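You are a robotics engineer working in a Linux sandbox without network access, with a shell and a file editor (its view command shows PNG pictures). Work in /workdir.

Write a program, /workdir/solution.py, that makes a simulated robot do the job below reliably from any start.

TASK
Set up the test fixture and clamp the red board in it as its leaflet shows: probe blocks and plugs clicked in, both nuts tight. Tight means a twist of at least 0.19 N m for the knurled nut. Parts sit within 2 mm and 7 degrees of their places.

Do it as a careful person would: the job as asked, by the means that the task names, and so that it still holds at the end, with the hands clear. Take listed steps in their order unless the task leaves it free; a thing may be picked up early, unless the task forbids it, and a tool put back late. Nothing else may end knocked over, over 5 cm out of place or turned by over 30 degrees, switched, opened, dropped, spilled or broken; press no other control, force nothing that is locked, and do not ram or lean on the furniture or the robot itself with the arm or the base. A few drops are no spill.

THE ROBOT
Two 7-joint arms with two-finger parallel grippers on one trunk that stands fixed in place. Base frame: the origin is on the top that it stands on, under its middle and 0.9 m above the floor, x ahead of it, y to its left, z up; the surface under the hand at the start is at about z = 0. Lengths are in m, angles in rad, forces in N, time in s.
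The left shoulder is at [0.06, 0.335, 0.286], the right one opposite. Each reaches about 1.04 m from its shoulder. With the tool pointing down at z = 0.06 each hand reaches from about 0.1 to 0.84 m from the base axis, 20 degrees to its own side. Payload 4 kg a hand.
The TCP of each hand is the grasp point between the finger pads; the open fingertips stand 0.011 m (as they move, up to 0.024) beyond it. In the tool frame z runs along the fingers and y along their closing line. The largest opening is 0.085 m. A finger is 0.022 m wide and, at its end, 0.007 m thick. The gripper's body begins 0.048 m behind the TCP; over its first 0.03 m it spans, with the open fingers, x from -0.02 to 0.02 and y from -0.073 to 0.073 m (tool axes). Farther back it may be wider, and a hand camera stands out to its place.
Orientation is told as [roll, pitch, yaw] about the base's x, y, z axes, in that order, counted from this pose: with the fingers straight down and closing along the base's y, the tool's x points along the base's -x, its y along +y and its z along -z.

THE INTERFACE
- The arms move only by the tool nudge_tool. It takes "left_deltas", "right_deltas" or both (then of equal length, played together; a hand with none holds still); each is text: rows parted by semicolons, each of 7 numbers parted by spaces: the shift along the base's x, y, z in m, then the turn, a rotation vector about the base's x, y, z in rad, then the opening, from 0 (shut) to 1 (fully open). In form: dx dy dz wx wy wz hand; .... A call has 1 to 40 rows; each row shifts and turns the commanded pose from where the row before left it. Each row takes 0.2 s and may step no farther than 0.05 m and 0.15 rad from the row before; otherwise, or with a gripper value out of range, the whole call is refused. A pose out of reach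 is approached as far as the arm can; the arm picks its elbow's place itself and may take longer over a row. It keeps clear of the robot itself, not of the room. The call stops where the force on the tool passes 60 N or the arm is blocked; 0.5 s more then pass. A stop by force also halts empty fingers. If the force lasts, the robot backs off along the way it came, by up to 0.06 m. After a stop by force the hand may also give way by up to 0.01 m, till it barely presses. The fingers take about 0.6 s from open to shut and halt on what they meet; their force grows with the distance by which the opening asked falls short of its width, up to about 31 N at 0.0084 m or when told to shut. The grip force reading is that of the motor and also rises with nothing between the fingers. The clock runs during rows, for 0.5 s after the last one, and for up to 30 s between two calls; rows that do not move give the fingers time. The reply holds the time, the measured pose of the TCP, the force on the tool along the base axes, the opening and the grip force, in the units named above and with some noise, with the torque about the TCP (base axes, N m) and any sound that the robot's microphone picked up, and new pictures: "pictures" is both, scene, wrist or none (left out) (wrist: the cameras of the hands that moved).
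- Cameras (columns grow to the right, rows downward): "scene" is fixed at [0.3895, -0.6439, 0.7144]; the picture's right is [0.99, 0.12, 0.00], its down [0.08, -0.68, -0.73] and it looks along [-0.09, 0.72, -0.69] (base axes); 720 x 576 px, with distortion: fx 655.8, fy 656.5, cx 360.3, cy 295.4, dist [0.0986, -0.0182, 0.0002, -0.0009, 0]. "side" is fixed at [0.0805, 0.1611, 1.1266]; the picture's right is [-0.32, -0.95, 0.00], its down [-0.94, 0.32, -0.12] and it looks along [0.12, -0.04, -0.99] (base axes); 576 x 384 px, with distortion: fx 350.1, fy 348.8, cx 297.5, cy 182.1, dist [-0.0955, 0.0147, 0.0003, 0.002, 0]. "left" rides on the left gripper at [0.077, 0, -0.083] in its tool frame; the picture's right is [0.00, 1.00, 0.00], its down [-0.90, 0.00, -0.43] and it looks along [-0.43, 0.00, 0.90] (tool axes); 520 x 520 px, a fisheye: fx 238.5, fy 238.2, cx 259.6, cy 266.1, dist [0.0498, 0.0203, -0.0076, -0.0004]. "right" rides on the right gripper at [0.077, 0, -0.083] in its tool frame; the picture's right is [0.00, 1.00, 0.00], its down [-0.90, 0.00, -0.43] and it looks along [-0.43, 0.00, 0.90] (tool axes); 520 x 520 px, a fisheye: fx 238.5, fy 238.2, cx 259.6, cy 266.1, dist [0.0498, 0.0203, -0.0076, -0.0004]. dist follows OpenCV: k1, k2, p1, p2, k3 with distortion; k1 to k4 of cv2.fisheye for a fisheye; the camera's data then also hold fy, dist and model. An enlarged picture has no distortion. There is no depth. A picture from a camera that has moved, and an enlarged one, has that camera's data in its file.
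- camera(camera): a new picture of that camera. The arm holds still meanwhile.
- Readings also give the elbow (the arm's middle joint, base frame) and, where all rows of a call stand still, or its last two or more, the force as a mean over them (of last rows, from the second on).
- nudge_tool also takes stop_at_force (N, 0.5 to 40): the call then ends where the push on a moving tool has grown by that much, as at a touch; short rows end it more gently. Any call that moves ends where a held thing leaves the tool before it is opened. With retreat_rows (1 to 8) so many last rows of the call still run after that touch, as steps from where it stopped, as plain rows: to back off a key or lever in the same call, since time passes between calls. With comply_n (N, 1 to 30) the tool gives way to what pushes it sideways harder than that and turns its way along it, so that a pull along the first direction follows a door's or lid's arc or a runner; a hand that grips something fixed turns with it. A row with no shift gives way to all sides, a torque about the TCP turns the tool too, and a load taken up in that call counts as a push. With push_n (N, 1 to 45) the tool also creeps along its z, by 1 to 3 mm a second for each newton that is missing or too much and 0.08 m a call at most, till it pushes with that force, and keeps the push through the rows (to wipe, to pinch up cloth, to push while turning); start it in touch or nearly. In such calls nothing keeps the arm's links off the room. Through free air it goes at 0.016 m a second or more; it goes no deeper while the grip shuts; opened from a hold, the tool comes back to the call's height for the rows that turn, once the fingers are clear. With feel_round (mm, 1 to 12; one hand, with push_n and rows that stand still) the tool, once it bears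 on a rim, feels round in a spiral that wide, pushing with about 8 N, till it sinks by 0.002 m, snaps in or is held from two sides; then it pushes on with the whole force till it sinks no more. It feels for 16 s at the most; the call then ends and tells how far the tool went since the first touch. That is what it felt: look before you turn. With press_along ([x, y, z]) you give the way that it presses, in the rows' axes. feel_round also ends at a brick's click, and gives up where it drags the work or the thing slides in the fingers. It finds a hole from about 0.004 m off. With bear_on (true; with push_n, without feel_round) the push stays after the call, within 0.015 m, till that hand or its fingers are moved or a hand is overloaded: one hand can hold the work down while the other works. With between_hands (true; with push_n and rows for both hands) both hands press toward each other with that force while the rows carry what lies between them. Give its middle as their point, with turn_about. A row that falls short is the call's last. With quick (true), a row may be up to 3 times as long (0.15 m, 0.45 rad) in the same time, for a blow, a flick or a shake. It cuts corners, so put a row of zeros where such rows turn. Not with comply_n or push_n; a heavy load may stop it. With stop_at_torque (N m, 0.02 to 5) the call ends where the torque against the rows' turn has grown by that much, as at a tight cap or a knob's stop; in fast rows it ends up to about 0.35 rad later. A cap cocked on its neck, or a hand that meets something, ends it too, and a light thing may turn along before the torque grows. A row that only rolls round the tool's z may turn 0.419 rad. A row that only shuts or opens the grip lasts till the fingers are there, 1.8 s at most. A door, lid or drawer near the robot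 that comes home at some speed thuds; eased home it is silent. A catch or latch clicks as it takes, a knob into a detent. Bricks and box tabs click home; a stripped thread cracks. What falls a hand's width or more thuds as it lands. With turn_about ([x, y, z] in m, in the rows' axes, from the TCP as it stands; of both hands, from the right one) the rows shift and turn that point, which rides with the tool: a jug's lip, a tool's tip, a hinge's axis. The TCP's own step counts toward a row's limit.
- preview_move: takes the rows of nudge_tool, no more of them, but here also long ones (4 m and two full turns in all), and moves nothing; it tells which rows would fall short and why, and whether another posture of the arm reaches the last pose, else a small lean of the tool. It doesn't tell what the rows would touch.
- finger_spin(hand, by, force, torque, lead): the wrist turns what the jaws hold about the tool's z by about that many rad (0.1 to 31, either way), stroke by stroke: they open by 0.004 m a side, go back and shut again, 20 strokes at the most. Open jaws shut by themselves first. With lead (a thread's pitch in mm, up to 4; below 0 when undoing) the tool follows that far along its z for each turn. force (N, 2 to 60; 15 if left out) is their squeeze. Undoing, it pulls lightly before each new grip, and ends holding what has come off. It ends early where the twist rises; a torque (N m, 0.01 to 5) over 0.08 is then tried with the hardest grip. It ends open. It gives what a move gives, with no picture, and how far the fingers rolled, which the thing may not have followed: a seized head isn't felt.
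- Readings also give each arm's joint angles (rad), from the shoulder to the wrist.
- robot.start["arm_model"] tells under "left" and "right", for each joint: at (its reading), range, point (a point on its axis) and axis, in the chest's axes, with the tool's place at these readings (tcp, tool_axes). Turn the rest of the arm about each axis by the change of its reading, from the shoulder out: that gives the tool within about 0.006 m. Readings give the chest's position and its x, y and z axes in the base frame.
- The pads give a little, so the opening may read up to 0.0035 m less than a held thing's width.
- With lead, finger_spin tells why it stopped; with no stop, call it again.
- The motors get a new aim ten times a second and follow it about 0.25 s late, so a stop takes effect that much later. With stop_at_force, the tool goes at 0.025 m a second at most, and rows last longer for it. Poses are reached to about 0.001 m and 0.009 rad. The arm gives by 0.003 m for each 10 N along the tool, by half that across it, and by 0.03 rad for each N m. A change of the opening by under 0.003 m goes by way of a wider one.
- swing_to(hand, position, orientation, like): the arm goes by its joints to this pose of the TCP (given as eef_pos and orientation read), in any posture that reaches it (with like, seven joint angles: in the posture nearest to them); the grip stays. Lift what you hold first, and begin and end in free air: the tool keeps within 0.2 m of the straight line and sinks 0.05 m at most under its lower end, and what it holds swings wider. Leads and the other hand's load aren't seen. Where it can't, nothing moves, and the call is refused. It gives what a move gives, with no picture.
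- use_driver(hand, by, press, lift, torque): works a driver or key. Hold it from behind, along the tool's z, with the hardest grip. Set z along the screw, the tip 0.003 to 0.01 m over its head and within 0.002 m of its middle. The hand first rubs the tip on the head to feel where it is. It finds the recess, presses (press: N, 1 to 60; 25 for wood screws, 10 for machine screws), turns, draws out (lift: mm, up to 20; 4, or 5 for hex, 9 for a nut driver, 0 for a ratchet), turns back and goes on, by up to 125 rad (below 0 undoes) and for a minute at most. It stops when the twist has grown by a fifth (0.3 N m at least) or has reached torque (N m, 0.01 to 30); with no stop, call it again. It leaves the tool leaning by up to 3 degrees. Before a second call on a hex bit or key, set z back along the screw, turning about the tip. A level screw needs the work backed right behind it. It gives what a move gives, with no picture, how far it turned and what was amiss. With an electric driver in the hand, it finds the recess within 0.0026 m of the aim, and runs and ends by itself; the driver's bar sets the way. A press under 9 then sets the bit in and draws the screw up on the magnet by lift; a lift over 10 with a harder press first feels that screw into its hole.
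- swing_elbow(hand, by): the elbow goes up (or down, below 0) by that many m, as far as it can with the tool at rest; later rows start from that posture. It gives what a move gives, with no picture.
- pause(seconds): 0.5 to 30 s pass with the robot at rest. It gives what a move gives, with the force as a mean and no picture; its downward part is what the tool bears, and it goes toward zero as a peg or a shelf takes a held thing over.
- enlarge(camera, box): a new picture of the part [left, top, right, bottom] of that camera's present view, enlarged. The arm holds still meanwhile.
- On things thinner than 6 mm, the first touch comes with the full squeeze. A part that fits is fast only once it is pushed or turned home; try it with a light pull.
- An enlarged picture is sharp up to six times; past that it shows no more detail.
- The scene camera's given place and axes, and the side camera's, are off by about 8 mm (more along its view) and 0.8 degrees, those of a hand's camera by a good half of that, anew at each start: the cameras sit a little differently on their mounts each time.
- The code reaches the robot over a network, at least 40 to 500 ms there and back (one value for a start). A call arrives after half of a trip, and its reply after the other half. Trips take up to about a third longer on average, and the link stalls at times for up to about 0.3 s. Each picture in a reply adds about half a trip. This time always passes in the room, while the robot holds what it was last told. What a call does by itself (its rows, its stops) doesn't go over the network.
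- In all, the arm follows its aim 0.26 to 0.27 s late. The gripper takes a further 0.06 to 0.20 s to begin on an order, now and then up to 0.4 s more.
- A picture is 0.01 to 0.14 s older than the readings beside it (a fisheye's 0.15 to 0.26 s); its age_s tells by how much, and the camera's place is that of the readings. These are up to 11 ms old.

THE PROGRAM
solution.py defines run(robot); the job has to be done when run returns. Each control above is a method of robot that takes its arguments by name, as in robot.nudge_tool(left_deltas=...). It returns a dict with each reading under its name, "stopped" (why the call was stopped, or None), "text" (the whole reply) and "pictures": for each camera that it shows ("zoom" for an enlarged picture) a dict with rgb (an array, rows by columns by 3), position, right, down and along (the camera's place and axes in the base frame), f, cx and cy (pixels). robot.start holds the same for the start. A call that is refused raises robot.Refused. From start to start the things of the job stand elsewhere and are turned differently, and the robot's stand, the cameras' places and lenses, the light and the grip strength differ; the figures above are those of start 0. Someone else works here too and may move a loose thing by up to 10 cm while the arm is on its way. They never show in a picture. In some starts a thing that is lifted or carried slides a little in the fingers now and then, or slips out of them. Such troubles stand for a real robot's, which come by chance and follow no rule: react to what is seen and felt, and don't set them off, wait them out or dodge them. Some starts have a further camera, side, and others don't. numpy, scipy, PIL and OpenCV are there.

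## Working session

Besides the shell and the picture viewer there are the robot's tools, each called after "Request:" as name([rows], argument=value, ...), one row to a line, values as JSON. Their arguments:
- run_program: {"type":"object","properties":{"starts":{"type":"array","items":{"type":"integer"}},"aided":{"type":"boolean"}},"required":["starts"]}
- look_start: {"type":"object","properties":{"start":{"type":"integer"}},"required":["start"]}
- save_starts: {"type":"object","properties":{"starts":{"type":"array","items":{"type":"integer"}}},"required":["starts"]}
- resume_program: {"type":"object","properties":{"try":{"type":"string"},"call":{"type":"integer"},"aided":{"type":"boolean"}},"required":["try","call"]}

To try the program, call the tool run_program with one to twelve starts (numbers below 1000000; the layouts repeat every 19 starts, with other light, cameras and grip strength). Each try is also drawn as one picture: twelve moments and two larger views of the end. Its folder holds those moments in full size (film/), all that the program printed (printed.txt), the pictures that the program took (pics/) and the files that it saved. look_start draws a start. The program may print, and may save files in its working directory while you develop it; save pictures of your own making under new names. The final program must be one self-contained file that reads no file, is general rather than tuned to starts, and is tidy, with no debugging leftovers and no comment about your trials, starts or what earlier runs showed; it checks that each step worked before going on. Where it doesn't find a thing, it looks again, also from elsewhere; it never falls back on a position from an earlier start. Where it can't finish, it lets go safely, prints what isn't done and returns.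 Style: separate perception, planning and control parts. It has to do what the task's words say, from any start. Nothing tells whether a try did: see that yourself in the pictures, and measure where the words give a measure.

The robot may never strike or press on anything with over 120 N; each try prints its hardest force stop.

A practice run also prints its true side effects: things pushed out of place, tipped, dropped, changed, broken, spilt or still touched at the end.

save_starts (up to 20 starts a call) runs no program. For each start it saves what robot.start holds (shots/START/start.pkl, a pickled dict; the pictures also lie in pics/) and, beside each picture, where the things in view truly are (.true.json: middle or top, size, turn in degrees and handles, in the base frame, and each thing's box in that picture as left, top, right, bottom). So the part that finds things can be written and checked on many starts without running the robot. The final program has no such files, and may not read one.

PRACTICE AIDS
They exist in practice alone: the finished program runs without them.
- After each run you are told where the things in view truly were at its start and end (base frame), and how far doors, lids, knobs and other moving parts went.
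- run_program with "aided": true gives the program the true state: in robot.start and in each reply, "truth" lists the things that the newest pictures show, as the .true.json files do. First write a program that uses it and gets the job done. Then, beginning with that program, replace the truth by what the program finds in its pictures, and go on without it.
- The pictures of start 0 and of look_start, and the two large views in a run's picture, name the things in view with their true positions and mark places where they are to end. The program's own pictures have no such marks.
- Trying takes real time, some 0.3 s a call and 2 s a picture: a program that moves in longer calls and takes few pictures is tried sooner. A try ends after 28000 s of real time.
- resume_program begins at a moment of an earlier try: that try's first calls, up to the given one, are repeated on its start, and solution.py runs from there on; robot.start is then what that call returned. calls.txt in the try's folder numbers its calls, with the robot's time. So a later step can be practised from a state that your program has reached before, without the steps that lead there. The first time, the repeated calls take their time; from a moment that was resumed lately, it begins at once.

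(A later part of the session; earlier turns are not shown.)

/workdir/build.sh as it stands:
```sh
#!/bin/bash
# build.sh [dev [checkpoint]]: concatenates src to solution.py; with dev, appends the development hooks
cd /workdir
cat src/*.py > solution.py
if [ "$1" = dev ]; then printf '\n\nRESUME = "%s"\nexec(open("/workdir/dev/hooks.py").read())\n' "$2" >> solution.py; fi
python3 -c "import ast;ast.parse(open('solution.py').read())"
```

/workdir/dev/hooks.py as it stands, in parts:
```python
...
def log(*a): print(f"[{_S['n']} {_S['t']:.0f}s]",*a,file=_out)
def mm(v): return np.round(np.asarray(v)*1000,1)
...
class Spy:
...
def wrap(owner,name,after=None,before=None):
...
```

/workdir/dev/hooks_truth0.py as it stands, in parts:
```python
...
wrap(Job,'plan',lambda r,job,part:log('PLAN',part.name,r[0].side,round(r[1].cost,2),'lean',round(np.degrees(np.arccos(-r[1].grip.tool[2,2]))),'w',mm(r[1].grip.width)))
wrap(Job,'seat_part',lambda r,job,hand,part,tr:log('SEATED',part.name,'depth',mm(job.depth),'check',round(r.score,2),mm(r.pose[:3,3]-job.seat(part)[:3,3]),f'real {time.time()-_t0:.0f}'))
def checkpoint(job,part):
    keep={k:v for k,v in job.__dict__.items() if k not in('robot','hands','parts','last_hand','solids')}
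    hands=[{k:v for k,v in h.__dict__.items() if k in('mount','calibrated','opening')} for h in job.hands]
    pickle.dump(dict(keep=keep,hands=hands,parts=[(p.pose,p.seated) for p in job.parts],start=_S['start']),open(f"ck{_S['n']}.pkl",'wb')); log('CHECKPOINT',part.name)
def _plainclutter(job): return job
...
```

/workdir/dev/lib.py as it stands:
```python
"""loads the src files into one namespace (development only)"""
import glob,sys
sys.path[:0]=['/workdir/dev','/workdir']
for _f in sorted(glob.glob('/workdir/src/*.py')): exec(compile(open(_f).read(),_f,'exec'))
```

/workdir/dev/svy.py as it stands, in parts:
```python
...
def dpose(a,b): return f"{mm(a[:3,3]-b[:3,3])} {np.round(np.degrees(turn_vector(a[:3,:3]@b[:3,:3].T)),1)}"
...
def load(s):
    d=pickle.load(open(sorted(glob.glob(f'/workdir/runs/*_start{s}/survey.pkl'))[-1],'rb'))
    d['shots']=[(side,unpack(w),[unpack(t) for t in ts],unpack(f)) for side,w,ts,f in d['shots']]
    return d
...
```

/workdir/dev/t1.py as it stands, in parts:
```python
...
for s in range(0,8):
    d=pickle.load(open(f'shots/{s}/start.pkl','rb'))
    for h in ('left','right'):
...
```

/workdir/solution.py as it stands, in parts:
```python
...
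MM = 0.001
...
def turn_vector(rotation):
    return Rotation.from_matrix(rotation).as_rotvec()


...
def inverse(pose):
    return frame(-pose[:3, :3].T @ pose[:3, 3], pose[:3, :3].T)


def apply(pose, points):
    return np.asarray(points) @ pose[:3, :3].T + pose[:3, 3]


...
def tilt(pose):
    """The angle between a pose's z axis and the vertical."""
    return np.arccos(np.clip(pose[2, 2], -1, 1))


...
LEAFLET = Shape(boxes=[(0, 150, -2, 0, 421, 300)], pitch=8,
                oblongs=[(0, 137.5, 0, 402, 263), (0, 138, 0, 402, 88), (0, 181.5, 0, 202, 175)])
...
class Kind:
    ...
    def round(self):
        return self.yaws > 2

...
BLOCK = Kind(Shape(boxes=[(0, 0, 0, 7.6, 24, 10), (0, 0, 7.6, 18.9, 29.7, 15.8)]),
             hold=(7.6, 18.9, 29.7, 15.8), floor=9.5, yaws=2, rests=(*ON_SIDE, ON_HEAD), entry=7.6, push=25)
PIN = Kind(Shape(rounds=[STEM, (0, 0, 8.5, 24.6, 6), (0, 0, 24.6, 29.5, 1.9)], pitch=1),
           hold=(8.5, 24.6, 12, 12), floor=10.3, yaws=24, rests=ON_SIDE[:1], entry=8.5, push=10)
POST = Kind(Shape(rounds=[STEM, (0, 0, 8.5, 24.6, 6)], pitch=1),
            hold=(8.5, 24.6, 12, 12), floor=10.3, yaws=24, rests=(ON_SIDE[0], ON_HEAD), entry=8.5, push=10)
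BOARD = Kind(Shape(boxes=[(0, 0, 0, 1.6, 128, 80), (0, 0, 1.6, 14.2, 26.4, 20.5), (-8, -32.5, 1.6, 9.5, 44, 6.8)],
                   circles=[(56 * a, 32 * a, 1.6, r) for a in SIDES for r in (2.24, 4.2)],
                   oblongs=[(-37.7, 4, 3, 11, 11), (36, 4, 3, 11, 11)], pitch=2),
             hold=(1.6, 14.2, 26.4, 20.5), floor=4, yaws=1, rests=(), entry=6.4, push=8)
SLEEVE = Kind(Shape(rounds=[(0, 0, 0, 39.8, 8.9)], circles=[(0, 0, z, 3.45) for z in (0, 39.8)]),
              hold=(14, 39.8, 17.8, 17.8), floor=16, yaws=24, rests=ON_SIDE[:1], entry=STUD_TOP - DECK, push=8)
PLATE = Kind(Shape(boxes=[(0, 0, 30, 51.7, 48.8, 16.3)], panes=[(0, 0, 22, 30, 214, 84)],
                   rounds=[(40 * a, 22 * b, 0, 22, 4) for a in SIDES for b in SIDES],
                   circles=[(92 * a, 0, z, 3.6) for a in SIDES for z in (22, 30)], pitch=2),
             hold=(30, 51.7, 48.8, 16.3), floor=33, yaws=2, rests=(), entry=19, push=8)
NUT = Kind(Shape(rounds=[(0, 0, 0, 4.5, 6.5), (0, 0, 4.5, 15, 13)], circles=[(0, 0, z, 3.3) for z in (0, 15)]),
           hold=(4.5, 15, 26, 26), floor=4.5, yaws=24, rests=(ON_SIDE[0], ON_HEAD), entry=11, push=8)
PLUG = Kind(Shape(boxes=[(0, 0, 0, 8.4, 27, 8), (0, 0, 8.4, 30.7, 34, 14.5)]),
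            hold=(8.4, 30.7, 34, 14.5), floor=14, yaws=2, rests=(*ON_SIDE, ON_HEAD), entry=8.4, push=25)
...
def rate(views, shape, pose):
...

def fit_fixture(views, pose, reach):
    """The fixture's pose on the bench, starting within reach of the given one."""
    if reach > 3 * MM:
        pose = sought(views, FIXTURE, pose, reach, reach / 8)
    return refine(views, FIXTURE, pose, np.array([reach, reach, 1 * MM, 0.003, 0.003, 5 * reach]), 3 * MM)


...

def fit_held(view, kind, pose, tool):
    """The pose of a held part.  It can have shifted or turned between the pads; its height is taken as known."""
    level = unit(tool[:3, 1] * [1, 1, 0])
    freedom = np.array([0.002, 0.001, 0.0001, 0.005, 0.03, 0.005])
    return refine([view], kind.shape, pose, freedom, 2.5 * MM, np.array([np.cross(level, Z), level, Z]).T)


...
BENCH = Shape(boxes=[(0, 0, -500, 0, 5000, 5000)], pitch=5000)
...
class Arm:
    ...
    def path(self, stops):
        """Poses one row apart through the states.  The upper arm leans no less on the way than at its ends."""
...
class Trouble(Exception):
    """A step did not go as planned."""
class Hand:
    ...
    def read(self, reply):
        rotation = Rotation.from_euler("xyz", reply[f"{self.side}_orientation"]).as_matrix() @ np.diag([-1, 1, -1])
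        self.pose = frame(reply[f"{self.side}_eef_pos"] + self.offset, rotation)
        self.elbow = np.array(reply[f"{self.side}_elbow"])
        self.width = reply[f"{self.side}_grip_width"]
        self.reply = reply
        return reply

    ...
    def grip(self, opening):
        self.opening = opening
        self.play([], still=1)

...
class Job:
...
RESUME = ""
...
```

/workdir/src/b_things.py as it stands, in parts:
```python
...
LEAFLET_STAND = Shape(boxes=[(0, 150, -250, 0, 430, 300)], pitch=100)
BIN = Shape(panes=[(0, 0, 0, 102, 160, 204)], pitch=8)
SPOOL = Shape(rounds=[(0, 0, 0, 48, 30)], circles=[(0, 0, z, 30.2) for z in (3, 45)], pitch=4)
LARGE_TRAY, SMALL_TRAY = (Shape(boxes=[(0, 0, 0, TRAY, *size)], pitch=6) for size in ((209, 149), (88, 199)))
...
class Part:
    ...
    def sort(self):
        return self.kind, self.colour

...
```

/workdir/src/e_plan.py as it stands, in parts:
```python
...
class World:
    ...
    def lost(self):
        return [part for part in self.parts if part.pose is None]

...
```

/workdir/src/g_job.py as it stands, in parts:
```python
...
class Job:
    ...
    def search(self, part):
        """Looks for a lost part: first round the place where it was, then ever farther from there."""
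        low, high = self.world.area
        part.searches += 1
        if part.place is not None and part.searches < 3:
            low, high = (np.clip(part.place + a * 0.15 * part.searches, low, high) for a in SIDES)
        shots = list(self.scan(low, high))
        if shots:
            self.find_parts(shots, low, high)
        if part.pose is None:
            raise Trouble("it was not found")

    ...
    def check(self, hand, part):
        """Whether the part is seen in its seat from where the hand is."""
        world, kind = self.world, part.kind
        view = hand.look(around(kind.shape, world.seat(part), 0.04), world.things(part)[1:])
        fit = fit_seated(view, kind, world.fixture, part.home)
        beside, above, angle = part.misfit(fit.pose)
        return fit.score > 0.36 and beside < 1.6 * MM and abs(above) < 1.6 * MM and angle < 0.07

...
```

```bash
cd /workdir && cat src/c_view.py src/d_search.py; cat dev/svy.py
```

```text
# ======================================================================================================================
# Perception: pictures, and fitting shapes to their edges
# ======================================================================================================================

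def bench_white(rgb):
    """The colour of the bench, which is the largest bright thing in a wide picture."""
    pixels = rgb[::3, ::3].reshape(-1, 3).astype(np.float32)
    brightness = pixels.sum(1)
    low, high = np.percentile(brightness, [75, 92])
    return np.median(pixels[(brightness >= low) & (brightness <= high)], axis=0)


class View:
    """A picture with its camera.

    mount corrects the camera's given pose, cover lists the (shape, pose) pairs that may stand in front of things,
    white is the colour in which this camera shows the bench, and filled marks the pixels that hold something.
    """

    def __init__(self, picture, mount=np.eye(4), cover=(), white=None, filled=None):
        left, _, right = np.linalg.svd(np.array([picture[k] for k in ("right", "down", "along")]).T)
        self.given = frame(picture["position"], left @ right)
        self.pose = self.given @ mount
        self.focal = np.array([picture["f"], picture.get("fy", picture["f"])])
        self.centre = np.array([picture["cx"], picture["cy"]])
        self.fisheye = np.array(picture["dist"], float) if picture.get("model") == "fisheye" else None
        self.rgb = picture["rgb"]
        self.cover = list(cover)
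        self.white = bench_white(self.rgb) if white is None else white
        self.filled = np.ones(self.rgb.shape[:2], np.uint8) if filled is None else filled.astype(np.uint8)
        if self.fisheye is not None:
            self.filled = cv2.circle(0 * self.filled, self.centre.astype(int), int(0.55 * len(self.rgb)), 1, -1)
        self._tensors = {}

    @property
    def eye(self):
        return self.pose[:3, 3]

    def project(self, points):
        local = (points - self.eye) @ self.pose[:3, :3]
        if self.fisheye is None:
            return local[..., :2] / np.maximum(local[..., 2:], 1e-3) * self.focal + self.centre
        off = length_of(local[..., :2])[..., None] + 1e-12
        angle = np.arctan2(off, local[..., 2:])
        bent = angle * np.polyval([*self.fisheye[::-1], 1], np.minimum(angle, 1.5) ** 2)
        return local[..., :2] / off * bent * self.focal + self.centre

    def rays(self, pixels):
        flat = (np.asarray(pixels, float) - self.centre) / self.focal
        if self.fisheye is None:
            return unit(np.concatenate([flat, np.ones_like(flat[..., :1])], -1)) @ self.pose[:3, :3].T
        angles = np.linspace(0, 1.5, 300)
        angle = np.interp(np.linalg.norm(flat, axis=-1, keepdims=True),
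                          angles * np.polyval([*self.fisheye[::-1], 1], angles ** 2), angles)
        return np.concatenate([unit(flat) * np.sin(angle), np.cos(angle)], -1) @ self.pose[:3, :3].T

    def on_level(self, pixels, level):
        rays = self.rays(pixels)
        return self.eye + rays * ((level - self.eye[2]) / np.minimum(rays[..., 2:], -1e-3))

    def pixel_size(self, point):
        return np.linalg.norm(point - self.eye) / self.focal[0]

    def shows(self, points, margin=0.5 * MM):
        """Which points are inside the picture and not covered."""
        pixels = self.project(points)
        inside = (pixels > 3) & (pixels < np.array(self.rgb.shape[1::-1]) - 4)
        shown = inside[..., 0] & inside[..., 1]
        shown[shown] = self.filled[tuple(pixels[shown].astype(int).T[::-1])] > 0
        for shape, pose in self.cover:
            back = inverse(pose)
            shown[shown] = ~shape.hides(apply(back, points[shown]), apply(back, self.eye), margin)
        return shown

    def around(self, point, radius):
        """The part of this view that shows a ball, with no more cover than may hide some of it."""
        ball = point + radius * np.array(list(itertools.product(np.linspace(-1, 1, 5), repeat=3)))
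        pixels, size = self.project(ball), np.array(self.rgb.shape[1::-1])
        low = np.clip(pixels.min(0), 0, size - 16).astype(int)
        high = np.clip(pixels.max(0), low + 16, size).astype(int)
        part, window = copy.copy(self), np.s_[low[1]:high[1], low[0]:high[0]]
        part.rgb, part.filled, part.centre, part._tensors = self.rgb[window], self.filled[window], self.centre - low, {}
        part.cover = [(shape, pose) for shape, pose in self.cover
                      if shape.hides(apply(inverse(pose), ball), apply(inverse(pose), self.eye), radius / 4).any()]
        return part

    def sample(self, image, pixels):
        flat = pixels.reshape(-1, pixels.shape[-2], 2).astype(np.float32, copy=False)
        values = cv2.remap(image, flat, None, cv2.INTER_LINEAR, borderMode=cv2.BORDER_REPLICATE)
        return values.reshape(*pixels.shape[:-1], *image.shape[2:])

    def colours(self, points):
        """Hue, saturation and brightness at the points, with the bench as white."""
        rgb = self.sample(cv2.blur(self.rgb, (3, 3)), self.project(points)) / self.white
        return cv2.cvtColor(rgb.reshape(-1, 1, 3).astype(np.float32), cv2.COLOR_RGB2HSV).reshape(rgb.shape)

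    def tensor(self, blur):
        """Products of the colour gradients (xx, xy, yy) at this blur, and the contrast that counts as an edge."""
        if blur not in self._tensors:
            image = cv2.GaussianBlur(np.log(self.rgb.astype(np.float32) + 25), (0, 0), blur)
            gx, gy = (cv2.Sobel(image, -1, *order, scale=blur / 8) for order in ((1, 0), (0, 1)))
            products = np.dstack([dot(gx, gx), dot(gx, gy), dot(gy, gy)]) / 3
            noise = np.sqrt(np.percentile(products[::4, ::4, 0] + products[::4, ::4, 2], 30))
            self._tensors[blur] = products, max(0.008, 2.8 * noise)
        return self._tensors[blur]

    def contrast(self, pixels, normals, blur):
        """The contrast across the normals at the pixels, in units of what counts as an edge."""
        products, threshold = self.tensor(blur)
        xx, xy, yy = np.moveaxis(self.sample(products, pixels), -1, 0)
        u, v = np.moveaxis(normals.astype(np.float32), -1, 0)
        across = np.maximum(xx * u * u + 2 * xy * u * v + yy * v * v, 0)
        return np.maximum(np.sqrt(across) - np.sqrt(np.maximum(xx + yy - across, 0)), 0) / threshold


class Outline:
    """The points of a shape's edges that a view shows, with the picture's edges that lie beside them."""

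    def __init__(self, view, shape, pose):
        points, tangents = shape.edges(apply(inverse(pose), view.eye))
        shown = view.shows(apply(pose, points))
        self.view, self.points, self.share = view, points[shown], shown.mean()
        self.pixels = view.project(apply(pose, self.points))
        along = unit(view.project(apply(pose, self.points + 1e-4 * tangents[shown])) - self.pixels)
        self.normals = along[:, ::-1] * [1, -1]

    def probe(self, reach):
        """Finds the picture's edges within reach (in pixels) of each point: their offsets and their weights."""
        blur = 1.0 if reach < 14 else 2.0
        steps = np.arange(-np.ceil(reach / blur) - 1, np.ceil(reach / blur) + 2) * blur
        profile = self.view.contrast(self.pixels[:, None] + steps[:, None] * self.normals[:, None],
                                     self.normals[:, None], blur)
        before, here, after = profile[:, :-2], profile[:, 1:-1], profile[:, 2:]
        self.offsets = steps[1:-1] + blur * np.clip(0.5 * (after - before) / np.maximum(2 * here - before - after, 1e-6), -1, 1)
        self.weights = np.where((here > before) & (here >= after), here ** 2 / (1 + here ** 2), 0)
        self.strengths = self.weights * (1 + 0.3 * np.log1p(here))

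    def moved(self, pose):
        return dot(self.view.project(apply(pose, self.points)) - self.pixels, self.normals)

    def pull(self, pose, spread):
        """For each point, how far the picture's edges pull it along its normal, and how firmly."""
        misses = self.offsets - self.moved(pose)[:, None]
        shares = self.strengths * np.exp(-0.5 * (misses / spread) ** 2)
        total = shares.sum(1)
        return (shares * misses).sum(1) / (total + 1e-9), total / (total + 0.2)

    def support(self, spread):
        return (self.weights * np.exp(-0.5 * (self.offsets / spread) ** 2)).max(1)


@dataclass
class Fit:
    """A fitted pose, the share of the shape's edges that the pictures bear out, and how many points were in view."""
    pose: np.ndarray
    score: float = 0.0
    count: int = 0


def outlines(views, shape, pose):
    return [o for o in (Outline(view, shape, pose) for view in views) if len(o.points) >= 8]


def nudged(shape, pose, step):
    """The pose shifted by step[:3] and turned about the shape's middle by step[3:]."""
    middle, rotation = apply(pose, shape.middle), turn(step[3:])
    return frame(middle + step[:3] + rotation @ (pose[:3, 3] - middle), rotation @ pose[:3, :3])


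def rate(views, shape, pose):
    supports = [np.zeros(0)]
    for outline in outlines(views, shape, pose):
        spread = max(0.9, 0.3 * MM / outline.view.pixel_size(apply(pose, shape.middle)))
        outline.probe(min(13.0, 3 * spread))
        supports.append(outline.support(spread))
    supports = np.concatenate(supports)
    return Fit(pose, supports.sum() / (len(supports) + 5), len(supports))


def refine(views, shape, pose, freedom, reach=2 * MM, axes=np.eye(3)):
    """Fits the shape to the edges in the views, starting within reach of the pose.

    freedom gives the likely size of its shifts along, and of its turns about, the three axes.
    """
    basis = np.kron(np.eye(2), axes) * freedom
    step, start = np.zeros(6), pose
    for size in (reach / 2, reach / 5, 0.15 * MM):
        found = outlines(views, shape, pose)
        spreads, slopes = [], []
        trials = [nudged(shape, start, basis @ (step + 0.01 * e)) for e in np.eye(6)]
        for outline in found:
            spreads.append(max(0.8, size / outline.view.pixel_size(apply(pose, shape.middle))))
            outline.probe(3 * spreads[-1])
            slopes.append(np.array([outline.moved(trial) / 0.01 for trial in trials]).T)
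        for _ in range(4):
            normal, right = np.eye(6), -step
            for outline, spread, slope in zip(found, spreads, slopes):
                pull, firmness = outline.pull(pose, spread)
                weighted = slope.T * firmness * min(1, 40 / len(pull)) / spread ** 2
                normal, right = normal + weighted @ slope, right + weighted @ pull
            step = step + np.linalg.solve(normal, right)
            pose = nudged(shape, start, basis @ step)
    return rate(views, shape, pose)


def slide(views, shape, pose, steps, grain):
    """Scores the pose shifted by each of the steps, which are about grain apart."""
    total, count = np.zeros(len(steps)), 5
    for outline in outlines(views, shape, pose):
        middle = apply(pose, shape.middle)
        every = max(1, len(outline.points) // 50)
        blur = min((1.0, 2.0, 4.0), key=lambda b: abs(b - 0.5 * grain / outline.view.pixel_size(middle)))
        if grain > 5 * MM:
            pixels = outline.view.project(apply(pose, outline.points[::every]) + steps[:, None])
        else:
            moves = outline.view.project(middle + steps) - outline.view.project(middle)
            pixels = outline.pixels[::every].astype(np.float32) + moves[:, None].astype(np.float32)
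        contrast = outline.view.contrast(pixels, outline.normals[::every], blur) * outline.view.sample(outline.view.filled, pixels)
        total += (contrast ** 2 / (2 + contrast ** 2)).sum(1)
        count += contrast.shape[1]
    return total / count


def grid(reach, grain, first=X, second=Y):
    line = np.arange(-round(reach / grain), round(reach / grain) + 1) * grain
    return np.array([a * first + b * second for a in line for b in line if np.hypot(a, b) <= reach + grain / 2])


# ======================================================================================================================
# Perception: searching the bench
# ======================================================================================================================

def find_furnishings(views, middle, fixture):
    """The things that stand round the fixture, as (shape, pose) pairs."""
    found = [(FIXTURE, fixture)]
    for shape, place, stance, reach in FURNISHINGS:
        start, steps = frame(apply(middle, place), stance), grid(reach, 0.006)
        steps = steps[distance_from(found, apply(start, shape.middle) + steps) > 0.4 * np.ptp(shape.hull, axis=0)[:2].min()]
        start = sought(views, shape, start, steps, 0.006, np.arange(-9, 10) * 0.05 if shape is not SPOOL else [0])
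        fit = refine(views, shape, start, np.array([0.01, 0.01, 0.001, 0.002, 0.01, 0.05]), 0.01)
        if fit.score > LIKELY:
            found.append((shape, fit.pose))
    return found[1:] + [(LEAFLET_STAND, pose) for shape, pose in found if shape is LEAFLET]


# The order of the search: large and plainly coloured things first, so that their details are not taken for parts.
FAMILIES = [[(BOARD, "red")], [(PLATE, "dark")], [(PLUG, "purple")], [(BLOCK, "red")], [(BLOCK, "blue")],
            [(BLOCK, "orange")], [(BLOCK, "yellow"), (NUT, "yellow")], [(SLEEVE, "black")],
            [(PIN, "steel"), (POST, "white")], [(PLUG, "white")]]


def patchiness(mask, blur):
    """How much each place of the mask is the middle of a patch of this size, rather than of a line or a wide field."""
    smooth = cv2.GaussianBlur(mask, (0, 0), blur)
    xx, xy, yy = (cv2.Sobel(smooth, -1, *order, scale=-blur ** 2 / 4) for order in ((2, 0), (1, 1), (0, 2)))
    return (xx + yy - np.hypot(xx - yy, 2 * xy)).clip(0)


@dataclass
class Sighting:
    belief: float
    sort: tuple
    pose: np.ndarray


class Search:
    """Overhead views of a chart, searched for parts among the known things.  At the doubts none was found before."""

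    LEVELS = np.array([6, 12, 18, 24, 30, 37, 44, 52, 62, 75, 90]) * MM

    def __init__(self, views, chart, known, doubts):
        self.views, self.chart = views, Chart(chart.low, chart.high, 3 * chart.pitch)
        self.known, self.doubts = list(known), doubts
        self.layers, points, rough = [], self.chart.points(), self.chart.points()[::3, ::3]
        for view in views:
            view.cover += [(shape, pose) for shape, pose in known if shape is LEAFLET_STAND]
            weight = np.clip((0.72 - np.linalg.norm(rough - view.eye, axis=-1)) / 0.25, 0, 1) * view.shows(rough, 2 * MM)
            weight = cv2.erode(cv2.resize(weight.astype(np.float32), self.chart.shape[::-1]), np.ones((5, 5)))
            grey = cv2.GaussianBlur(np.log(view.rgb.mean(2, dtype=np.float32) + 25), (0, 0), 1.2)
            sharp = np.clip((np.abs(cv2.Laplacian(grey, -1)) - 0.003) / 0.005, 0, 1)
            hsv = view.colours(points)
            bench = cv2.blur(matches(hsv, "pale").astype(np.float32), (21, 21))
            self.layers.append((view.eye, hsv, cv2.blur(sharp, (3, 3))[::3, ::3].copy(), bench, weight))
            view.cover += known

    def seeds(self, colour, size):
        """The (vote, point) pairs, best first, at which the views agree on a patch of this colour and about this radius.

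        Pale things are told from the pale bench by their sharp edges, and the plate's dark handle by the pane round it.
        """
        window = np.ones([2 * int(size / self.chart.pitch) + 1] * 2)
        totals = np.zeros((len(self.LEVELS), *self.chart.shape, 2), np.float32)
        for eye, hsv, sharp, bench, weight in self.layers:
            mask = matches(hsv, colour).astype(np.float32)
            if colour == "pale":
                mask = np.maximum(sharp * cv2.erode(mask, np.ones((3, 3))), mask * (bench < 0.4))
            else:
                mask = cv2.morphologyEx(mask, cv2.MORPH_CLOSE, window[:len(window) // 2, :len(window) // 2])
            patches = patchiness(mask * (weight > 0), 0.75 * size / self.chart.pitch)
            ground = cv2.blur(matches(hsv, "pane").astype(np.float32), (31, 31)) if colour == "dark" else bench
            layer = np.dstack([patches * (0.3 + 0.7 * ground) * weight, weight])
            for total, level in zip(totals, self.LEVELS):
                total += self.chart.raised(layer, eye, level)
        votes = totals[..., 0] / (totals[..., 1] + 0.5) * (1 - 5 * self.LEVELS[:, None, None])
        best, levels = votes.max(0), self.LEVELS[votes.argmax(0)]
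        peaks = zip(*np.nonzero((best >= cv2.dilate(best, window)) & (best > 0.012)))
        return [(best[cell], self.chart.places(cell, levels[cell])) for cell in sorted(peaks, key=lambda cell: -best[cell])]

    def nearest(self, point, radius):
        """The views that show the point best, cut down to its surroundings."""
        views = [view for view in self.views if view.shows(point + 8 * MM * Z + grid(0.01, 0.01)).mean() > 0.6]
        return [view.around(point, radius) for view in sorted(views, key=lambda view: np.linalg.norm(view.eye - point))[:4]]

    def credit(self, fit, kind):
        """How far a fit is believed: less if it is mostly hidden, not upright, sunk in, afloat, or in doubt."""
        core, hull = apply(fit.pose, kind.core), apply(fit.pose, kind.shape.hull)
        support = min(hull[:, 2].min(), distance_from(self.known, hull).min())
        flaws = (0.04 * (tilt(fit.pose) > 0.1) + 0.08 * (support < -3.5 * MM) + 0.2 * (support > 6 * MM)
                 + 0.1 * sum(length_of(core - doubt) < 0.012 for doubt in self.doubts))
        return (fit.score * min(1, fit.count / len(kind.shape.points)) - flaws) * (distance_from(self.known, core) > 1 * MM)

    def is_free(self, seed):
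        return distance_from([thing for thing in self.known if thing[0] not in (LARGE_TRAY, SMALL_TRAY)], seed) > 4 * MM

    def sight(self, family, count):
        """Sightings of a family of look-alikes at the best seeds, until so many are found."""
        kind, colour = family[0]
        size = {BOARD: 0.04, PLATE: 0.018, PLUG: 0.015, BLOCK: 0.012}.get(kind, 0.009)
        seeds = self.seeds("pale" if colour in ("steel", "white") else colour, size)
        likely, sure, least_vote = 0, 0, 0
        for vote, seed in itertools.islice(((vote, seed) for vote, seed in seeds if self.is_free(seed)), 7 + 3 * count):
            if sure >= count or likely >= count and vote < 0.5 * least_vote:
                break
            views = self.nearest(seed, 0.025 + kind.shape.reach)
            fit, sort = max(((recognise(views, *sort, seed), sort) for sort in family), key=lambda pair: pair[0].score)
            belief = self.credit(fit, sort[0])
            if belief > LIKELY:
                yield Sighting(belief, sort, fit.pose)
                likely, sure, least_vote = likely + 1, sure + (belief > SURE), vote
                self.known += [(sort[0].shape, fit.pose)] * int(belief > (LIKELY + SURE) / 2)

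    def find(self, wanted):
        """Sightings of the wanted parts, best first."""
        sightings = []
        for family in FAMILIES:
            count = sum(part.sort in family for part in wanted)
            if count:
                sightings += self.sight(family, count)
        return sorted(sightings, key=lambda sighting: -sighting.belief)
"""loads collected survey pictures (development only)"""
from lib import *
import pickle,glob,time
from tr import truth
np.set_printoptions(precision=2,suppress=True,linewidth=200)
def mm(v): return np.round(np.asarray(v)*1000,1)
def dpose(a,b): return f"{mm(a[:3,3]-b[:3,3])} {np.round(np.degrees(turn_vector(a[:3,:3]@b[:3,:3].T)),1)}"
def unpack(d):
    g=d['given']; pic=dict(position=g[:3,3],right=g[:3,0],down=g[:3,1],along=g[:3,2],f=d['focal'][0],fy=d['focal'][1],cx=d['centre'][0],cy=d['centre'][1],rgb=cv2.imdecode(d['png'],1))
    if d['fisheye'] is not None: pic.update(model='fisheye',dist=d['fisheye'])
    return View(pic,cover=[(Shape(boxes=b/MM,rounds=r/MM,pitch=50),p) for b,r,p in d['cover']],white=d['white'])
def load(s):
    d=pickle.load(open(sorted(glob.glob(f'/workdir/runs/*_start{s}/survey.pkl'))[-1],'rb'))
    d['shots']=[(side,unpack(w),[unpack(t) for t in ts],unpack(f)) for side,w,ts,f in d['shots']]
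    return d
def true_fixture(s):
    F=[t for t in truth(s%19) if 'fixture' in t['name']][0]; return frame([*F['centre'][:2],0],turn(Z*np.radians(F['yaw'])))
def prepared(s):
    import os
    f=f'/workdir/dev/prep/{s}.pkl'; d=load(s)
    if not os.path.exists(f):
        os.makedirs('/workdir/dev/prep',exist_ok=True)
        pickle.dump(calibrate([[x[3] for x in d['shots'] if x[0]==side] for side in('left','right')],d['fixture']),open(f,'wb'))
    mounts,d['fixture'],d['n']=pickle.load(open(f,'rb')); d['mounts']=mounts
    for side,w,ts,f in d['shots']:
        for v in (w,*ts,f): v.pose=v.given@mounts[side=='right']
    for x in d['shots']: x[1].white=bench_white(x[1].rgb)
    d['area']=WORK_AREA+d['fixture'][1,3]*Y
    return d
KN={'plug':PLUG,'nut':NUT,'pin':PIN,'plate':PLATE,'block':BLOCK,'board':BOARD,'sleeve':SLEEVE,'post':POST}
def overheads(d): d['chart']=Chart(*d['area'],0.7*MM); return [overhead(x[1],x[2],d['chart']) for x in d['shots']]
KNAME={v:k for k,v in KN.items()}
def body_of(d): return [(MAST,np.eye(4))]+[(OTHER_BASE,frame(sh*[1,1,0])) for sh in d['shoulders']]
def judge(s,sightings):
    T=[t for t in truth(s%19) if 'fixture' not in t['name']]; out=[]; low=(9,''); plug=False
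    for score,kind,colour,pose in sightings:
        m=apply(pose,kind.shape.middle); c=[t for t in T if np.linalg.norm(m[:2]-t['centre'][:2])<0.012]
        ok=c and KN[c[0]['name'].split()[-1]] is kind
        if ok:
            t=c[0]; T.remove(t); e=mm(m-t['centre']); dy=(np.degrees(heading(pose[:3,0]))-t['yaw']+180/kind.yaws)%(360/kind.yaws)-180/kind.yaws if not kind.round else 0
            odd=np.abs(e).max()>3.2 or abs(dy)>4 or abs(np.degrees(tilt(pose))-t['tilt'])>5; low=min(low,(round(float(score),2),KNAME[kind]))
            if odd: out.append(f"{KNAME[kind]} {score:.2f} [{e} yaw{dy:.0f} tilt {np.degrees(tilt(pose)):.0f}/{t['tilt']}]")
        elif kind is PLUG and colour=='white' and not plug: plug=True; out.append(f"wplug {score:.2f} {mm(m).astype(int)[:2]}")
        elif score>0.38 or c: out.append(f"<{KNAME[kind]} {score:.2f} {mm(m).astype(int)} t{np.degrees(tilt(pose)):.0f}{' is '+c[0]['name'] if c else ''}>")
    return f"{s} low {low} "+'; '.join(out)+(f" | MISSED {[(t['name'],t['centre']) for t in T]}" if T else '')
def tpose(th):
    kind=KN[th['name'].split()[-1]]; R=turn(Z*np.radians(th['yaw']))
    if th['tilt']>60: R=R@ON_SIDE[0]
    return kind,kind.shape.resting(R,*th['centre'][:2],th['foot_top_z'][0])
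def crop(v,shape,pose,half=40,draw=True,k=3):
    c=v.project(apply(pose,shape.middle)); im=cv2.getRectSubPix(v.rgb,(2*half,2*half),tuple(map(float,c))); im=cv2.resize(im,None,fx=k,fy=k,interpolation=cv2.INTER_CUBIC)
    im=np.clip(im*(200/v.white),0,255).astype(np.uint8)
    if draw:
        for u in Outline(v,shape,pose).pixels: q=(u-c+half)*k-.5; cv2.circle(im,(int(q[0]*16),int(q[1]*16)),12,(0,255,0),-1,cv2.LINE_AA,4)
    return im
SH=[LEAFLET,BIN,SPOOL,LARGE_TRAY,SMALL_TRAY]
def world_of(s,d=None,parts=True):
    d=d or prepared(s); w=World([Arm(sh) for sh in d['shoulders']],d['fixture']); w.furnishings=[(SH[k],p) for k,p in pickle.load(open(f'/workdir/dev/prep/clutter{s}.pkl','rb'))]
    w.furnishings+=[(LEAFLET_STAND,p) for sh,p in w.furnishings if sh is LEAFLET]
    if parts:
        for p,q in zip(w.parts,pickle.load(open(f'/workdir/dev/prep/found{s}.pkl','rb'))): p.pose=q
    return w
```

```bash
cd /workdir && df -h . | tail -1 && du -sh runs && rm -f dev/log4.pkl dev/log5.pkl dev/raw5.pkl && cat > dev/hooks_now.py <<'EOF'
VERBOSE=False
KINDS={'plug':PLUG,'nut':NUT,'pin':PIN,'plate':PLATE,'block':BLOCK,'board':BOARD,'sleeve':SLEEVE,'post':POST}
KNAME={v:k for k,v in KINDS.items()}
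FURN=[LEAFLET,BIN,SPOOL,LARGE_TRAY,SMALL_TRAY,LEAFLET_STAND,BENCH]
def pack(v):
    return dict(given=v.given,pose=v.pose,focal=v.focal,centre=v.centre,fisheye=v.fisheye,white=v.white,png=cv2.imencode('.png',v.rgb)[1],
                cover=[(s.boxes,s.rounds,p) for s,p in v.cover])
def keep(tag,views,**kw):
    _S['k']+=1; pickle.dump(dict(views=[pack(v) for v in views],n=_S['n'],**kw),open(f"v{_S['k']:03d}_{tag}.pkl",'wb')); return f"v{_S['k']:03d}"
def r2(x): return round(float(x),2)
wrap(G,'calibrate',lambda r,groups,f:log('calib',[(mm(m[:3,3]),mm(turn_vector(m[:3,:3]))) for m in r[0]],dpose(r[1],f),'n',r[2]))
def _conf(r,views,kind,colour,pose):
    log('  confirm',keep('confirm',views,kind=KNAME[kind],colour=colour,pose=pose,fit=r.pose),r2(r.score),'last',r2(rate(views[1:],kind.shape,r.pose).score),dpose(r.pose,pose),'at',mm(apply(r.pose,kind.shape.middle)),'tilt',round(np.degrees(tilt(r.pose))))
wrap(G,'confirm',_conf)
_fit_held=fit_held
def _held(r,view,kind,pose,tool,sag):
    free=_fit_held(view,kind,pose,tool,3*MM)
    log('  held',keep('held',[view],kind=KNAME[kind],pose=pose,tool=tool,fit=r.pose),r2(r.score),r.count,dpose(inverse(tool)@r.pose,inverse(tool)@pose),'| free',r2(free.score),dpose(inverse(tool)@free.pose,inverse(tool)@pose))
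wrap(G,'fit_held',_held)
def _fix(r,views,pose,reach):
    log('  fixture',keep('fixture',views,pose=pose,fit=r.pose),r2(r.score),r.count,dpose(r.pose,pose))
wrap(G,'fit_fixture',_fix)
def _seated(r,view,kind,fixture,seat):
    log('  seated?',KNAME[kind],r2(r.score),r.count,dpose(r.pose,seat))
wrap(G,'fit_seated',_seated)
def _plan(r,world,part,busy):
    if r is None: return log('PLAN',part.name,None)
    log('PLAN',part.name,'LR'[world.arms.index(r.arm)],'seat' if r.seating else 'STAGE',r2(r.cost),'lean',round(np.degrees(np.arccos(-r.pick[2,2]))),round(np.degrees(np.arccos(-(r.goal@r.grip.tool)[2,2]))),'w',mm(r.grip.width),'short',mm(r.grip.short),f'real {time.time()-_t0:.0f}')
wrap(World,'plan',_plan)
def _drive0(job,hand,part,home,feel): _S['d0']=hand.pose
wrap(Job,'drive',lambda r,job,hand,part,home,feel:log('  drive',r,'from',dpose(_S['d0'],home),'to',dpose(hand.pose,home)),_drive0)
wrap(Job,'take',lambda r,job,hand,part,grip:log('  took w',mm(hand.width),'of',mm(grip.width),dpose(hand.held[1],inverse(grip.tool))))
wrap(World,'note',lambda r,world,s:log('NOTE',[(KNAME[x.sort[0]],x.sort[1],r2(x.belief)) for x in s],'lost',[p.name for p in world.lost()]))
_tinit=Trouble.__init__
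def _trouble(self,*a): _tinit(self,*a); log('TROUBLE',*a)
Trouble.__init__=_trouble
def checkpoint(job,part):
    w=job.world
    d=dict(fixture=w.fixture,middle=w.middle,area=w.area,doubts=w.doubts,eyes=job.eyes,busy=job.hands.index(job.busy),
           furn=[(FURN.index(s),p) for s,p in w.furnishings],parts=[{k:getattr(p,k) for k in('pose','place','fast','seated','searches')} for p in w.parts],
           hands=[{k:getattr(h,k) for k in('mount','calibrated','opening','gripped')} for h in job.hands])
    pickle.dump(d,open(f"ck{_S['n']}.pkl",'wb'))
wrap(Job,'fit',lambda r,job,part:log('SEATED' if part.seated else 'again',part.name),checkpoint)
_run=run
def run(robot):
    spy=Spy(robot)
    try:
        if RESUME:
            folder=os.path.dirname(RESUME); ck=pickle.load(open(RESUME,'rb')); _S['n']=int(re.findall(r'ck(\d+)',RESUME)[0])
            spy.start=pickle.load(open(folder+'/start.pkl','rb')); pickle.dump(spy.start,open('start.pkl','wb'))
            def survey(job):
                w=job.world; r=spy.pause(seconds=0.5)
                w.fixture,w.middle,w.area,w.doubts,job.eyes,job.busy=ck['fixture'],ck['middle'],ck['area'],ck['doubts'],ck['eyes'],job.hands[ck['busy']]
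                w.furnishings=[(FURN[k],p) for k,p in ck['furn']]
                for p,d in zip(w.parts,ck['parts']): p.__dict__.update(d)
                for h,d in zip(job.hands,ck['hands']): h.__dict__.update(d); h.read(r)
                w.all=w.parts
            Job.survey=survey
            _fit=Job.fit
            Job.fit=lambda job,part: None if part.seated else _fit(job,part)
        else: pickle.dump(dict(robot.start),open('start.pkl','wb'))
        _run(spy)
    except Exception: log(traceback.format_exc()); print('EXCEPTION')
    log('END',f'real {time.time()-_t0:.0f}')
EOF
./build.sh dev && python3 - <<'EOF'
import re
s=open('/workdir/solution.py').read()
print(len(s.splitlines()))
EOF
```

```text
/dev/vda        252G  2.6G   79G   4% /
1002M	runs
1842
```

```bash
cd /workdir && (python3 -m pyflakes solution.py || python3 -m flake8 --version || echo none) 2>&1 | head; cat > dev/undef.py <<'EOF'
"""lists global names that are used but not defined, and defined but not used"""
import ast,builtins,glob,symtable
src=''.join(open(f).read() for f in sorted(glob.glob('/workdir/src/*.py')))
top=symtable.symtable(src,'s','exec'); defined={s.get_name() for s in top.get_symbols() if s.is_assigned() or s.is_imported() or s.is_namespace()}
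used=set()
def walk(t):
    for s in t.get_symbols():
        if s.is_referenced() and (t is top or s.is_global()): used.add(s.get_name())
    if t.get_type()=='function':
        un=[s.get_name() for s in t.get_symbols() if s.is_local() and not s.is_referenced() and s.get_name() not in('_','self','.0') and not any(s.get_name() in c.get_identifiers() for c in t.get_children())]
        if un: print('unused in',t.get_name(),un)
    for c in t.get_children(): walk(c)
walk(top)
print('undefined',sorted(used-defined-set(dir(builtins)))); print('unused',sorted(defined-used))
tree=ast.parse(src); attrs={n.attr for n in ast.walk(tree) if isinstance(n,ast.Attribute) and isinstance(n.ctx,ast.Load)}
for c in tree.body:
    if isinstance(c,ast.ClassDef):
        for f in c.body:
            if isinstance(f,ast.FunctionDef) and f.name not in attrs and not f.name.startswith('__'): print('unused method',c.name,f.name)
print('long lines',[i+1 for i,l in enumerate(src.splitlines()) if len(l)>130])
EOF
python3 dev/undef.py
```

```text
python3.13: No module named pyflakes
python3.13: No module named flake8
none
unused in __init__ ['radius']
unused in _corners ['x', 'y', 'z', 'length', 'width']
unused in distance ['y', 'z']
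unused in distance_from ['points']
unused in grid ['first', 'second']
unused in sought ['views', 'shape', 'pose', 'grain']
unused in misses ['mounts', 'pose']
unused in colour_share ['colour']
unused in placings ['flat']
unused in recognise ['seed', 'grain']
unused in fit_held ['steps']
unused in seeds ['total', 'levels']
unused in nearest ['radius']
unused in fingers ['half', 'tip']
unused in hand_balls ['tip']
unused in path ['marks']
unused in equals ['pose']
unused in faces ['up', 'length', 'width', 'span']
unused in plan_transfer ['pose', 'failed']
unused in choose_lookouts ['places', 'solids']
unused in things ['but']
unused in body ['arm']
unused in transfer ['but', 'choices']
unused in detour ['rest', 'spot']
unused in tiles ['cover']
unused in view_fixture ['taken', 'pose']
undefined []
unused ['PAD_LENGTH', 'run']
long lines [543, 730, 1640]
```

Request:
run_program(starts=[0,3,6,9])

```text
start 0: the program ran to its end; ended at 1265 s after 536 calls; force stops 0; side effects: none; picture: runs/016_start0/film.png
truly, at the start (base frame, m): test fixture middle [0.362, 0.13, 0.047], turned -90.0 degrees; locating pin middle [0.187, 0.433, 0.016], turned 60.0 degrees; support post middle [0.52, 0.1, 0.012], turned -79.0 degrees; stop sleeve middle [0.211, 0.211, 0.02], turned 11.0 degrees; locating pin middle [0.522, 0.25, 0.016], turned 171.0 degrees; support post middle [0.122, 0.143, 0.012], turned 179.0 degrees; stop sleeve middle [0.577, 0.427, 0.02], turned -85.0 degrees; sensor board middle [0.162, -0.025, 0.013], turned -114.0 degrees; pressure plate middle [0.418, -0.168, 0.026], turned -104.0 degrees; probe block middle [0.499, 0.059, 0.012], turned -79.0 degrees; probe block middle [0.242, 0.089, 0.012], turned -4.0 degrees; probe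 block middle [0.213, 0.147, 0.012], turned -152.0 degrees; probe block middle [0.078, 0.244, 0.012], turned 33.0 degrees; knurled nut middle [0.491, 0.311, 0.008], turned 101.0 degrees; knurled nut middle [0.401, 0.398, 0.021], turned -65.0 degrees; coding plug middle [0.094, -0.25, 0.016], turned 29.0 degrees
truly, at the end (base frame, m): test fixture middle [0.362, 0.13, 0.047], turned -90.0 degrees; locating pin middle [0.348, 0.186, 0.043], turned 36.0 degrees; stop sleeve middle [0.38, 0.222, 0.056], turned -9.0 degrees; locating pin middle [0.412, 0.074, 0.043], turned 89.0 degrees; support post middle [0.348, 0.074, 0.039], turned 135.0 degrees; stop sleeve middle [0.381, 0.038, 0.056], turned -152.0 degrees; sensor board middle [0.38, 0.13, 0.059], turned -90.0 degrees; pressure plate middle [0.38, 0.13, 0.08], turned -90.0 degrees; probe block middle [0.399, 0.154, 0.04], turned -89.0 degrees; probe block middle [0.399, 0.106, 0.04], turned 91.0 degrees; probe block middle [0.361, 0.154, 0.04], turned -90.0 degrees; probe block middle [0.361, 0.106, 0.04], turned 90.0 degrees; knurled nut middle [0.38, 0.038, 0.091], turned 28.0 degrees; knurled nut middle [0.38, 0.222, 0.091], turned -121.0 degrees; coding plug middle [0.296, 0.164, 0.044], turned -89.0 degrees; loopback plug middle [0.296, 0.096, 0.044], turned -89.0 degrees
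Done: the board is clamped in the fixture.

start 3: the program ran to its end; ended at 1110 s after 437 calls; force stops 0; side effects: none; picture: runs/016_start3/film.png
truly, at the start (base frame, m): test fixture middle [0.321, 0.224, 0.047], turned 15.0 degrees; locating pin middle [0.474, 0.247, 0.016], turned 139.0 degrees; support post middle [0.141, 0.508, 0.012], turned -160.0 degrees; stop sleeve middle [0.463, 0.568, 0.02], turned 126.0 degrees; locating pin middle [0.498, 0.47, 0.016], turned -170.0 degrees; support post middle [0.478, 0.354, 0.012], turned 180.0 degrees; stop sleeve middle [0.148, 0.262, 0.02], turned 5.0 degrees; sensor board middle [0.26, 0.009, 0.02], turned 108.0 degrees; pressure plate middle [0.504, -0.103, 0.026], turned -176.0 degrees; probe block middle [0.512, 0.54, 0.012], turned 135.0 degrees; probe block middle [0.364, 0.36, 0.012], turned -173.0 degrees; probe block middle [0.347, 0.561, 0.012], turned -128.0 degrees; probe block middle [0.494, 0.301, 0.012], turned 54.0 degrees; knurled nut middle [0.23, 0.477, 0.008], turned 109.0 degrees; knurled nut middle [0.376, 0.5, 0.021], turned -133.0 degrees; coding plug middle [0.092, -0.107, 0.016], turned -103.0 degrees
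truly, at the end (base frame, m): test fixture middle [0.32, 0.223, 0.047], turned 15.0 degrees; locating pin middle [0.27, 0.195, 0.043], turned 146.0 degrees; support post middle [0.253, 0.256, 0.039], turned 128.0 degrees; stop sleeve middle [0.227, 0.216, 0.056], turned 66.0 degrees; locating pin middle [0.362, 0.286, 0.043], turned -176.0 degrees; stop sleeve middle [0.405, 0.265, 0.056], turned -9.0 degrees; sensor board middle [0.316, 0.24, 0.059], turned 15.0 degrees; pressure plate middle [0.316, 0.24, 0.08], turned -165.0 degrees; probe block middle [0.287, 0.252, 0.04], turned 15.0 degrees; probe block middle [0.334, 0.265, 0.04], turned -165.0 degrees; probe block middle [0.297, 0.216, 0.04], turned -166.0 degrees; probe block middle [0.344, 0.228, 0.04], turned 15.0 degrees; knurled nut middle [0.227, 0.216, 0.091], turned 31.0 degrees; knurled nut middle [0.404, 0.264, 0.091], turned 165.0 degrees; coding plug middle [0.305, 0.15, 0.044], turned -165.0 degrees; loopback plug middle [0.371, 0.167, 0.044], turned 15.0 degrees
Done: the board is clamped in the fixture.

start 6: the program ran to its end; ended at 1094 s after 422 calls; force stops 0; side effects: none; picture: runs/016_start6/film.png
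truly, at the start (base frame, m): test fixture middle [0.362, 0.13, 0.047], turned -90.0 degrees; locating pin middle [0.566, 0.395, 0.016], turned -134.0 degrees; support post middle [0.169, 0.468, 0.012], turned -178.0 degrees; stop sleeve middle [0.191, 0.359, 0.02], turned 111.0 degrees; locating pin middle [0.473, 0.415, 0.006], turned -85.0 degrees; support post middle [0.377, 0.289, 0.012], turned -103.0 degrees; stop sleeve middle [0.144, 0.247, 0.02], turned 74.0 degrees; sensor board middle [0.166, -0.007, 0.014], turned -48.0 degrees; pressure plate middle [0.436, -0.145, 0.026], turned 56.0 degrees; probe block middle [0.483, 0.197, 0.012], turned -104.0 degrees; probe block middle [0.45, 0.278, 0.012], turned 109.0 degrees; probe block middle [0.142, 0.117, 0.012], turned 39.0 degrees; probe block middle [0.504, 0.152, 0.012], turned 1.0 degrees; knurled nut middle [0.221, 0.132, 0.008], turned -55.0 degrees; knurled nut middle [0.378, 0.459, 0.021], turned -46.0 degrees; coding plug middle [0.095, -0.124, 0.016], turned 163.0 degrees
truly, at the end (base frame, m): test fixture middle [0.361, 0.13, 0.047], turned -90.0 degrees; locating pin middle [0.347, 0.186, 0.043], turned -160.0 degrees; support post middle [0.412, 0.185, 0.039], turned 77.0 degrees; stop sleeve middle [0.38, 0.221, 0.056], turned 94.0 degrees; locating pin middle [0.411, 0.074, 0.043], turned 157.0 degrees; support post middle [0.347, 0.073, 0.039], turned -133.0 degrees; stop sleeve middle [0.379, 0.037, 0.056], turned 47.0 degrees; sensor board middle [0.379, 0.13, 0.059], turned -90.0 degrees; pressure plate middle [0.379, 0.13, 0.08], turned 90.0 degrees; probe block middle [0.399, 0.153, 0.04], turned -90.0 degrees; probe block middle [0.398, 0.106, 0.04], turned 90.0 degrees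; probe block middle [0.361, 0.154, 0.04], turned 90.0 degrees; probe block middle [0.36, 0.106, 0.04], turned 89.0 degrees; knurled nut middle [0.38, 0.221, 0.091], turned -96.0 degrees; knurled nut middle [0.379, 0.037, 0.091], turned -133.0 degrees; coding plug middle [0.296, 0.164, 0.044], turned 90.0 degrees
Done: the board is clamped in the fixture.

start 9: the program ran to its end; ended at 1298 s after 442 calls; force stops 0; side effects: none; picture: runs/016_start9/film.png
truly, at the start (base frame, m): test fixture middle [0.362, 0.13, 0.047], turned -90.0 degrees; locating pin middle [0.176, 0.197, 0.016], turned -36.0 degrees; support post middle [0.133, 0.244, 0.012], turned -60.0 degrees; stop sleeve middle [0.232, 0.123, 0.02], turned 145.0 degrees; locating pin middle [0.26, 0.473, 0.016], turned -123.0 degrees; support post middle [0.406, 0.254, 0.006], turned 2.0 degrees; stop sleeve middle [0.483, 0.208, 0.02], turned 7.0 degrees; sensor board middle [0.229, -0.068, 0.016], turned 15.0 degrees; pressure plate middle [0.426, -0.165, 0.026], turned -97.0 degrees; probe block middle [0.157, 0.336, 0.012], turned 14.0 degrees; probe block middle [0.184, 0.41, 0.012], turned 147.0 degrees; probe block middle [0.485, 0.041, 0.012], turned -108.0 degrees; probe block middle [0.495, 0.372, 0.012], turned 48.0 degrees; knurled nut middle [0.174, 0.141, 0.008], turned -95.0 degrees; knurled nut middle [0.234, 0.269, 0.008], turned 160.0 degrees; coding plug middle [0.268, -0.275, 0.016], turned 157.0 degrees
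truly, at the end (base frame, m): test fixture middle [0.362, 0.13, 0.047], turned -90.0 degrees; locating pin middle [0.412, 0.074, 0.043], turned -55.0 degrees; support post middle [0.412, 0.186, 0.039], turned -92.0 degrees; stop sleeve middle [0.38, 0.038, 0.056], turned 159.0 degrees; locating pin middle [0.348, 0.186, 0.043], turned 150.0 degrees; support post middle [0.348, 0.074, 0.039], turned 174.0 degrees; stop sleeve middle [0.38, 0.222, 0.056], turned 6.0 degrees; sensor board middle [0.38, 0.13, 0.059], turned -90.0 degrees; pressure plate middle [0.379, 0.129, 0.08], turned -90.0 degrees; probe block middle [0.399, 0.154, 0.04], turned -90.0 degrees; probe block middle [0.399, 0.106, 0.04], turned 90.0 degrees; probe block middle [0.361, 0.154, 0.04], turned -90.0 degrees; probe block middle [0.361, 0.106, 0.04], turned 90.0 degrees; knurled nut middle [0.38, 0.222, 0.091], turned -136.0 degrees; knurled nut middle [0.38, 0.038, 0.091], turned 107.0 degrees; coding plug middle [0.294, 0.164, 0.045], turned 90.0 degrees
Done: the board is clamped in the fixture.
```

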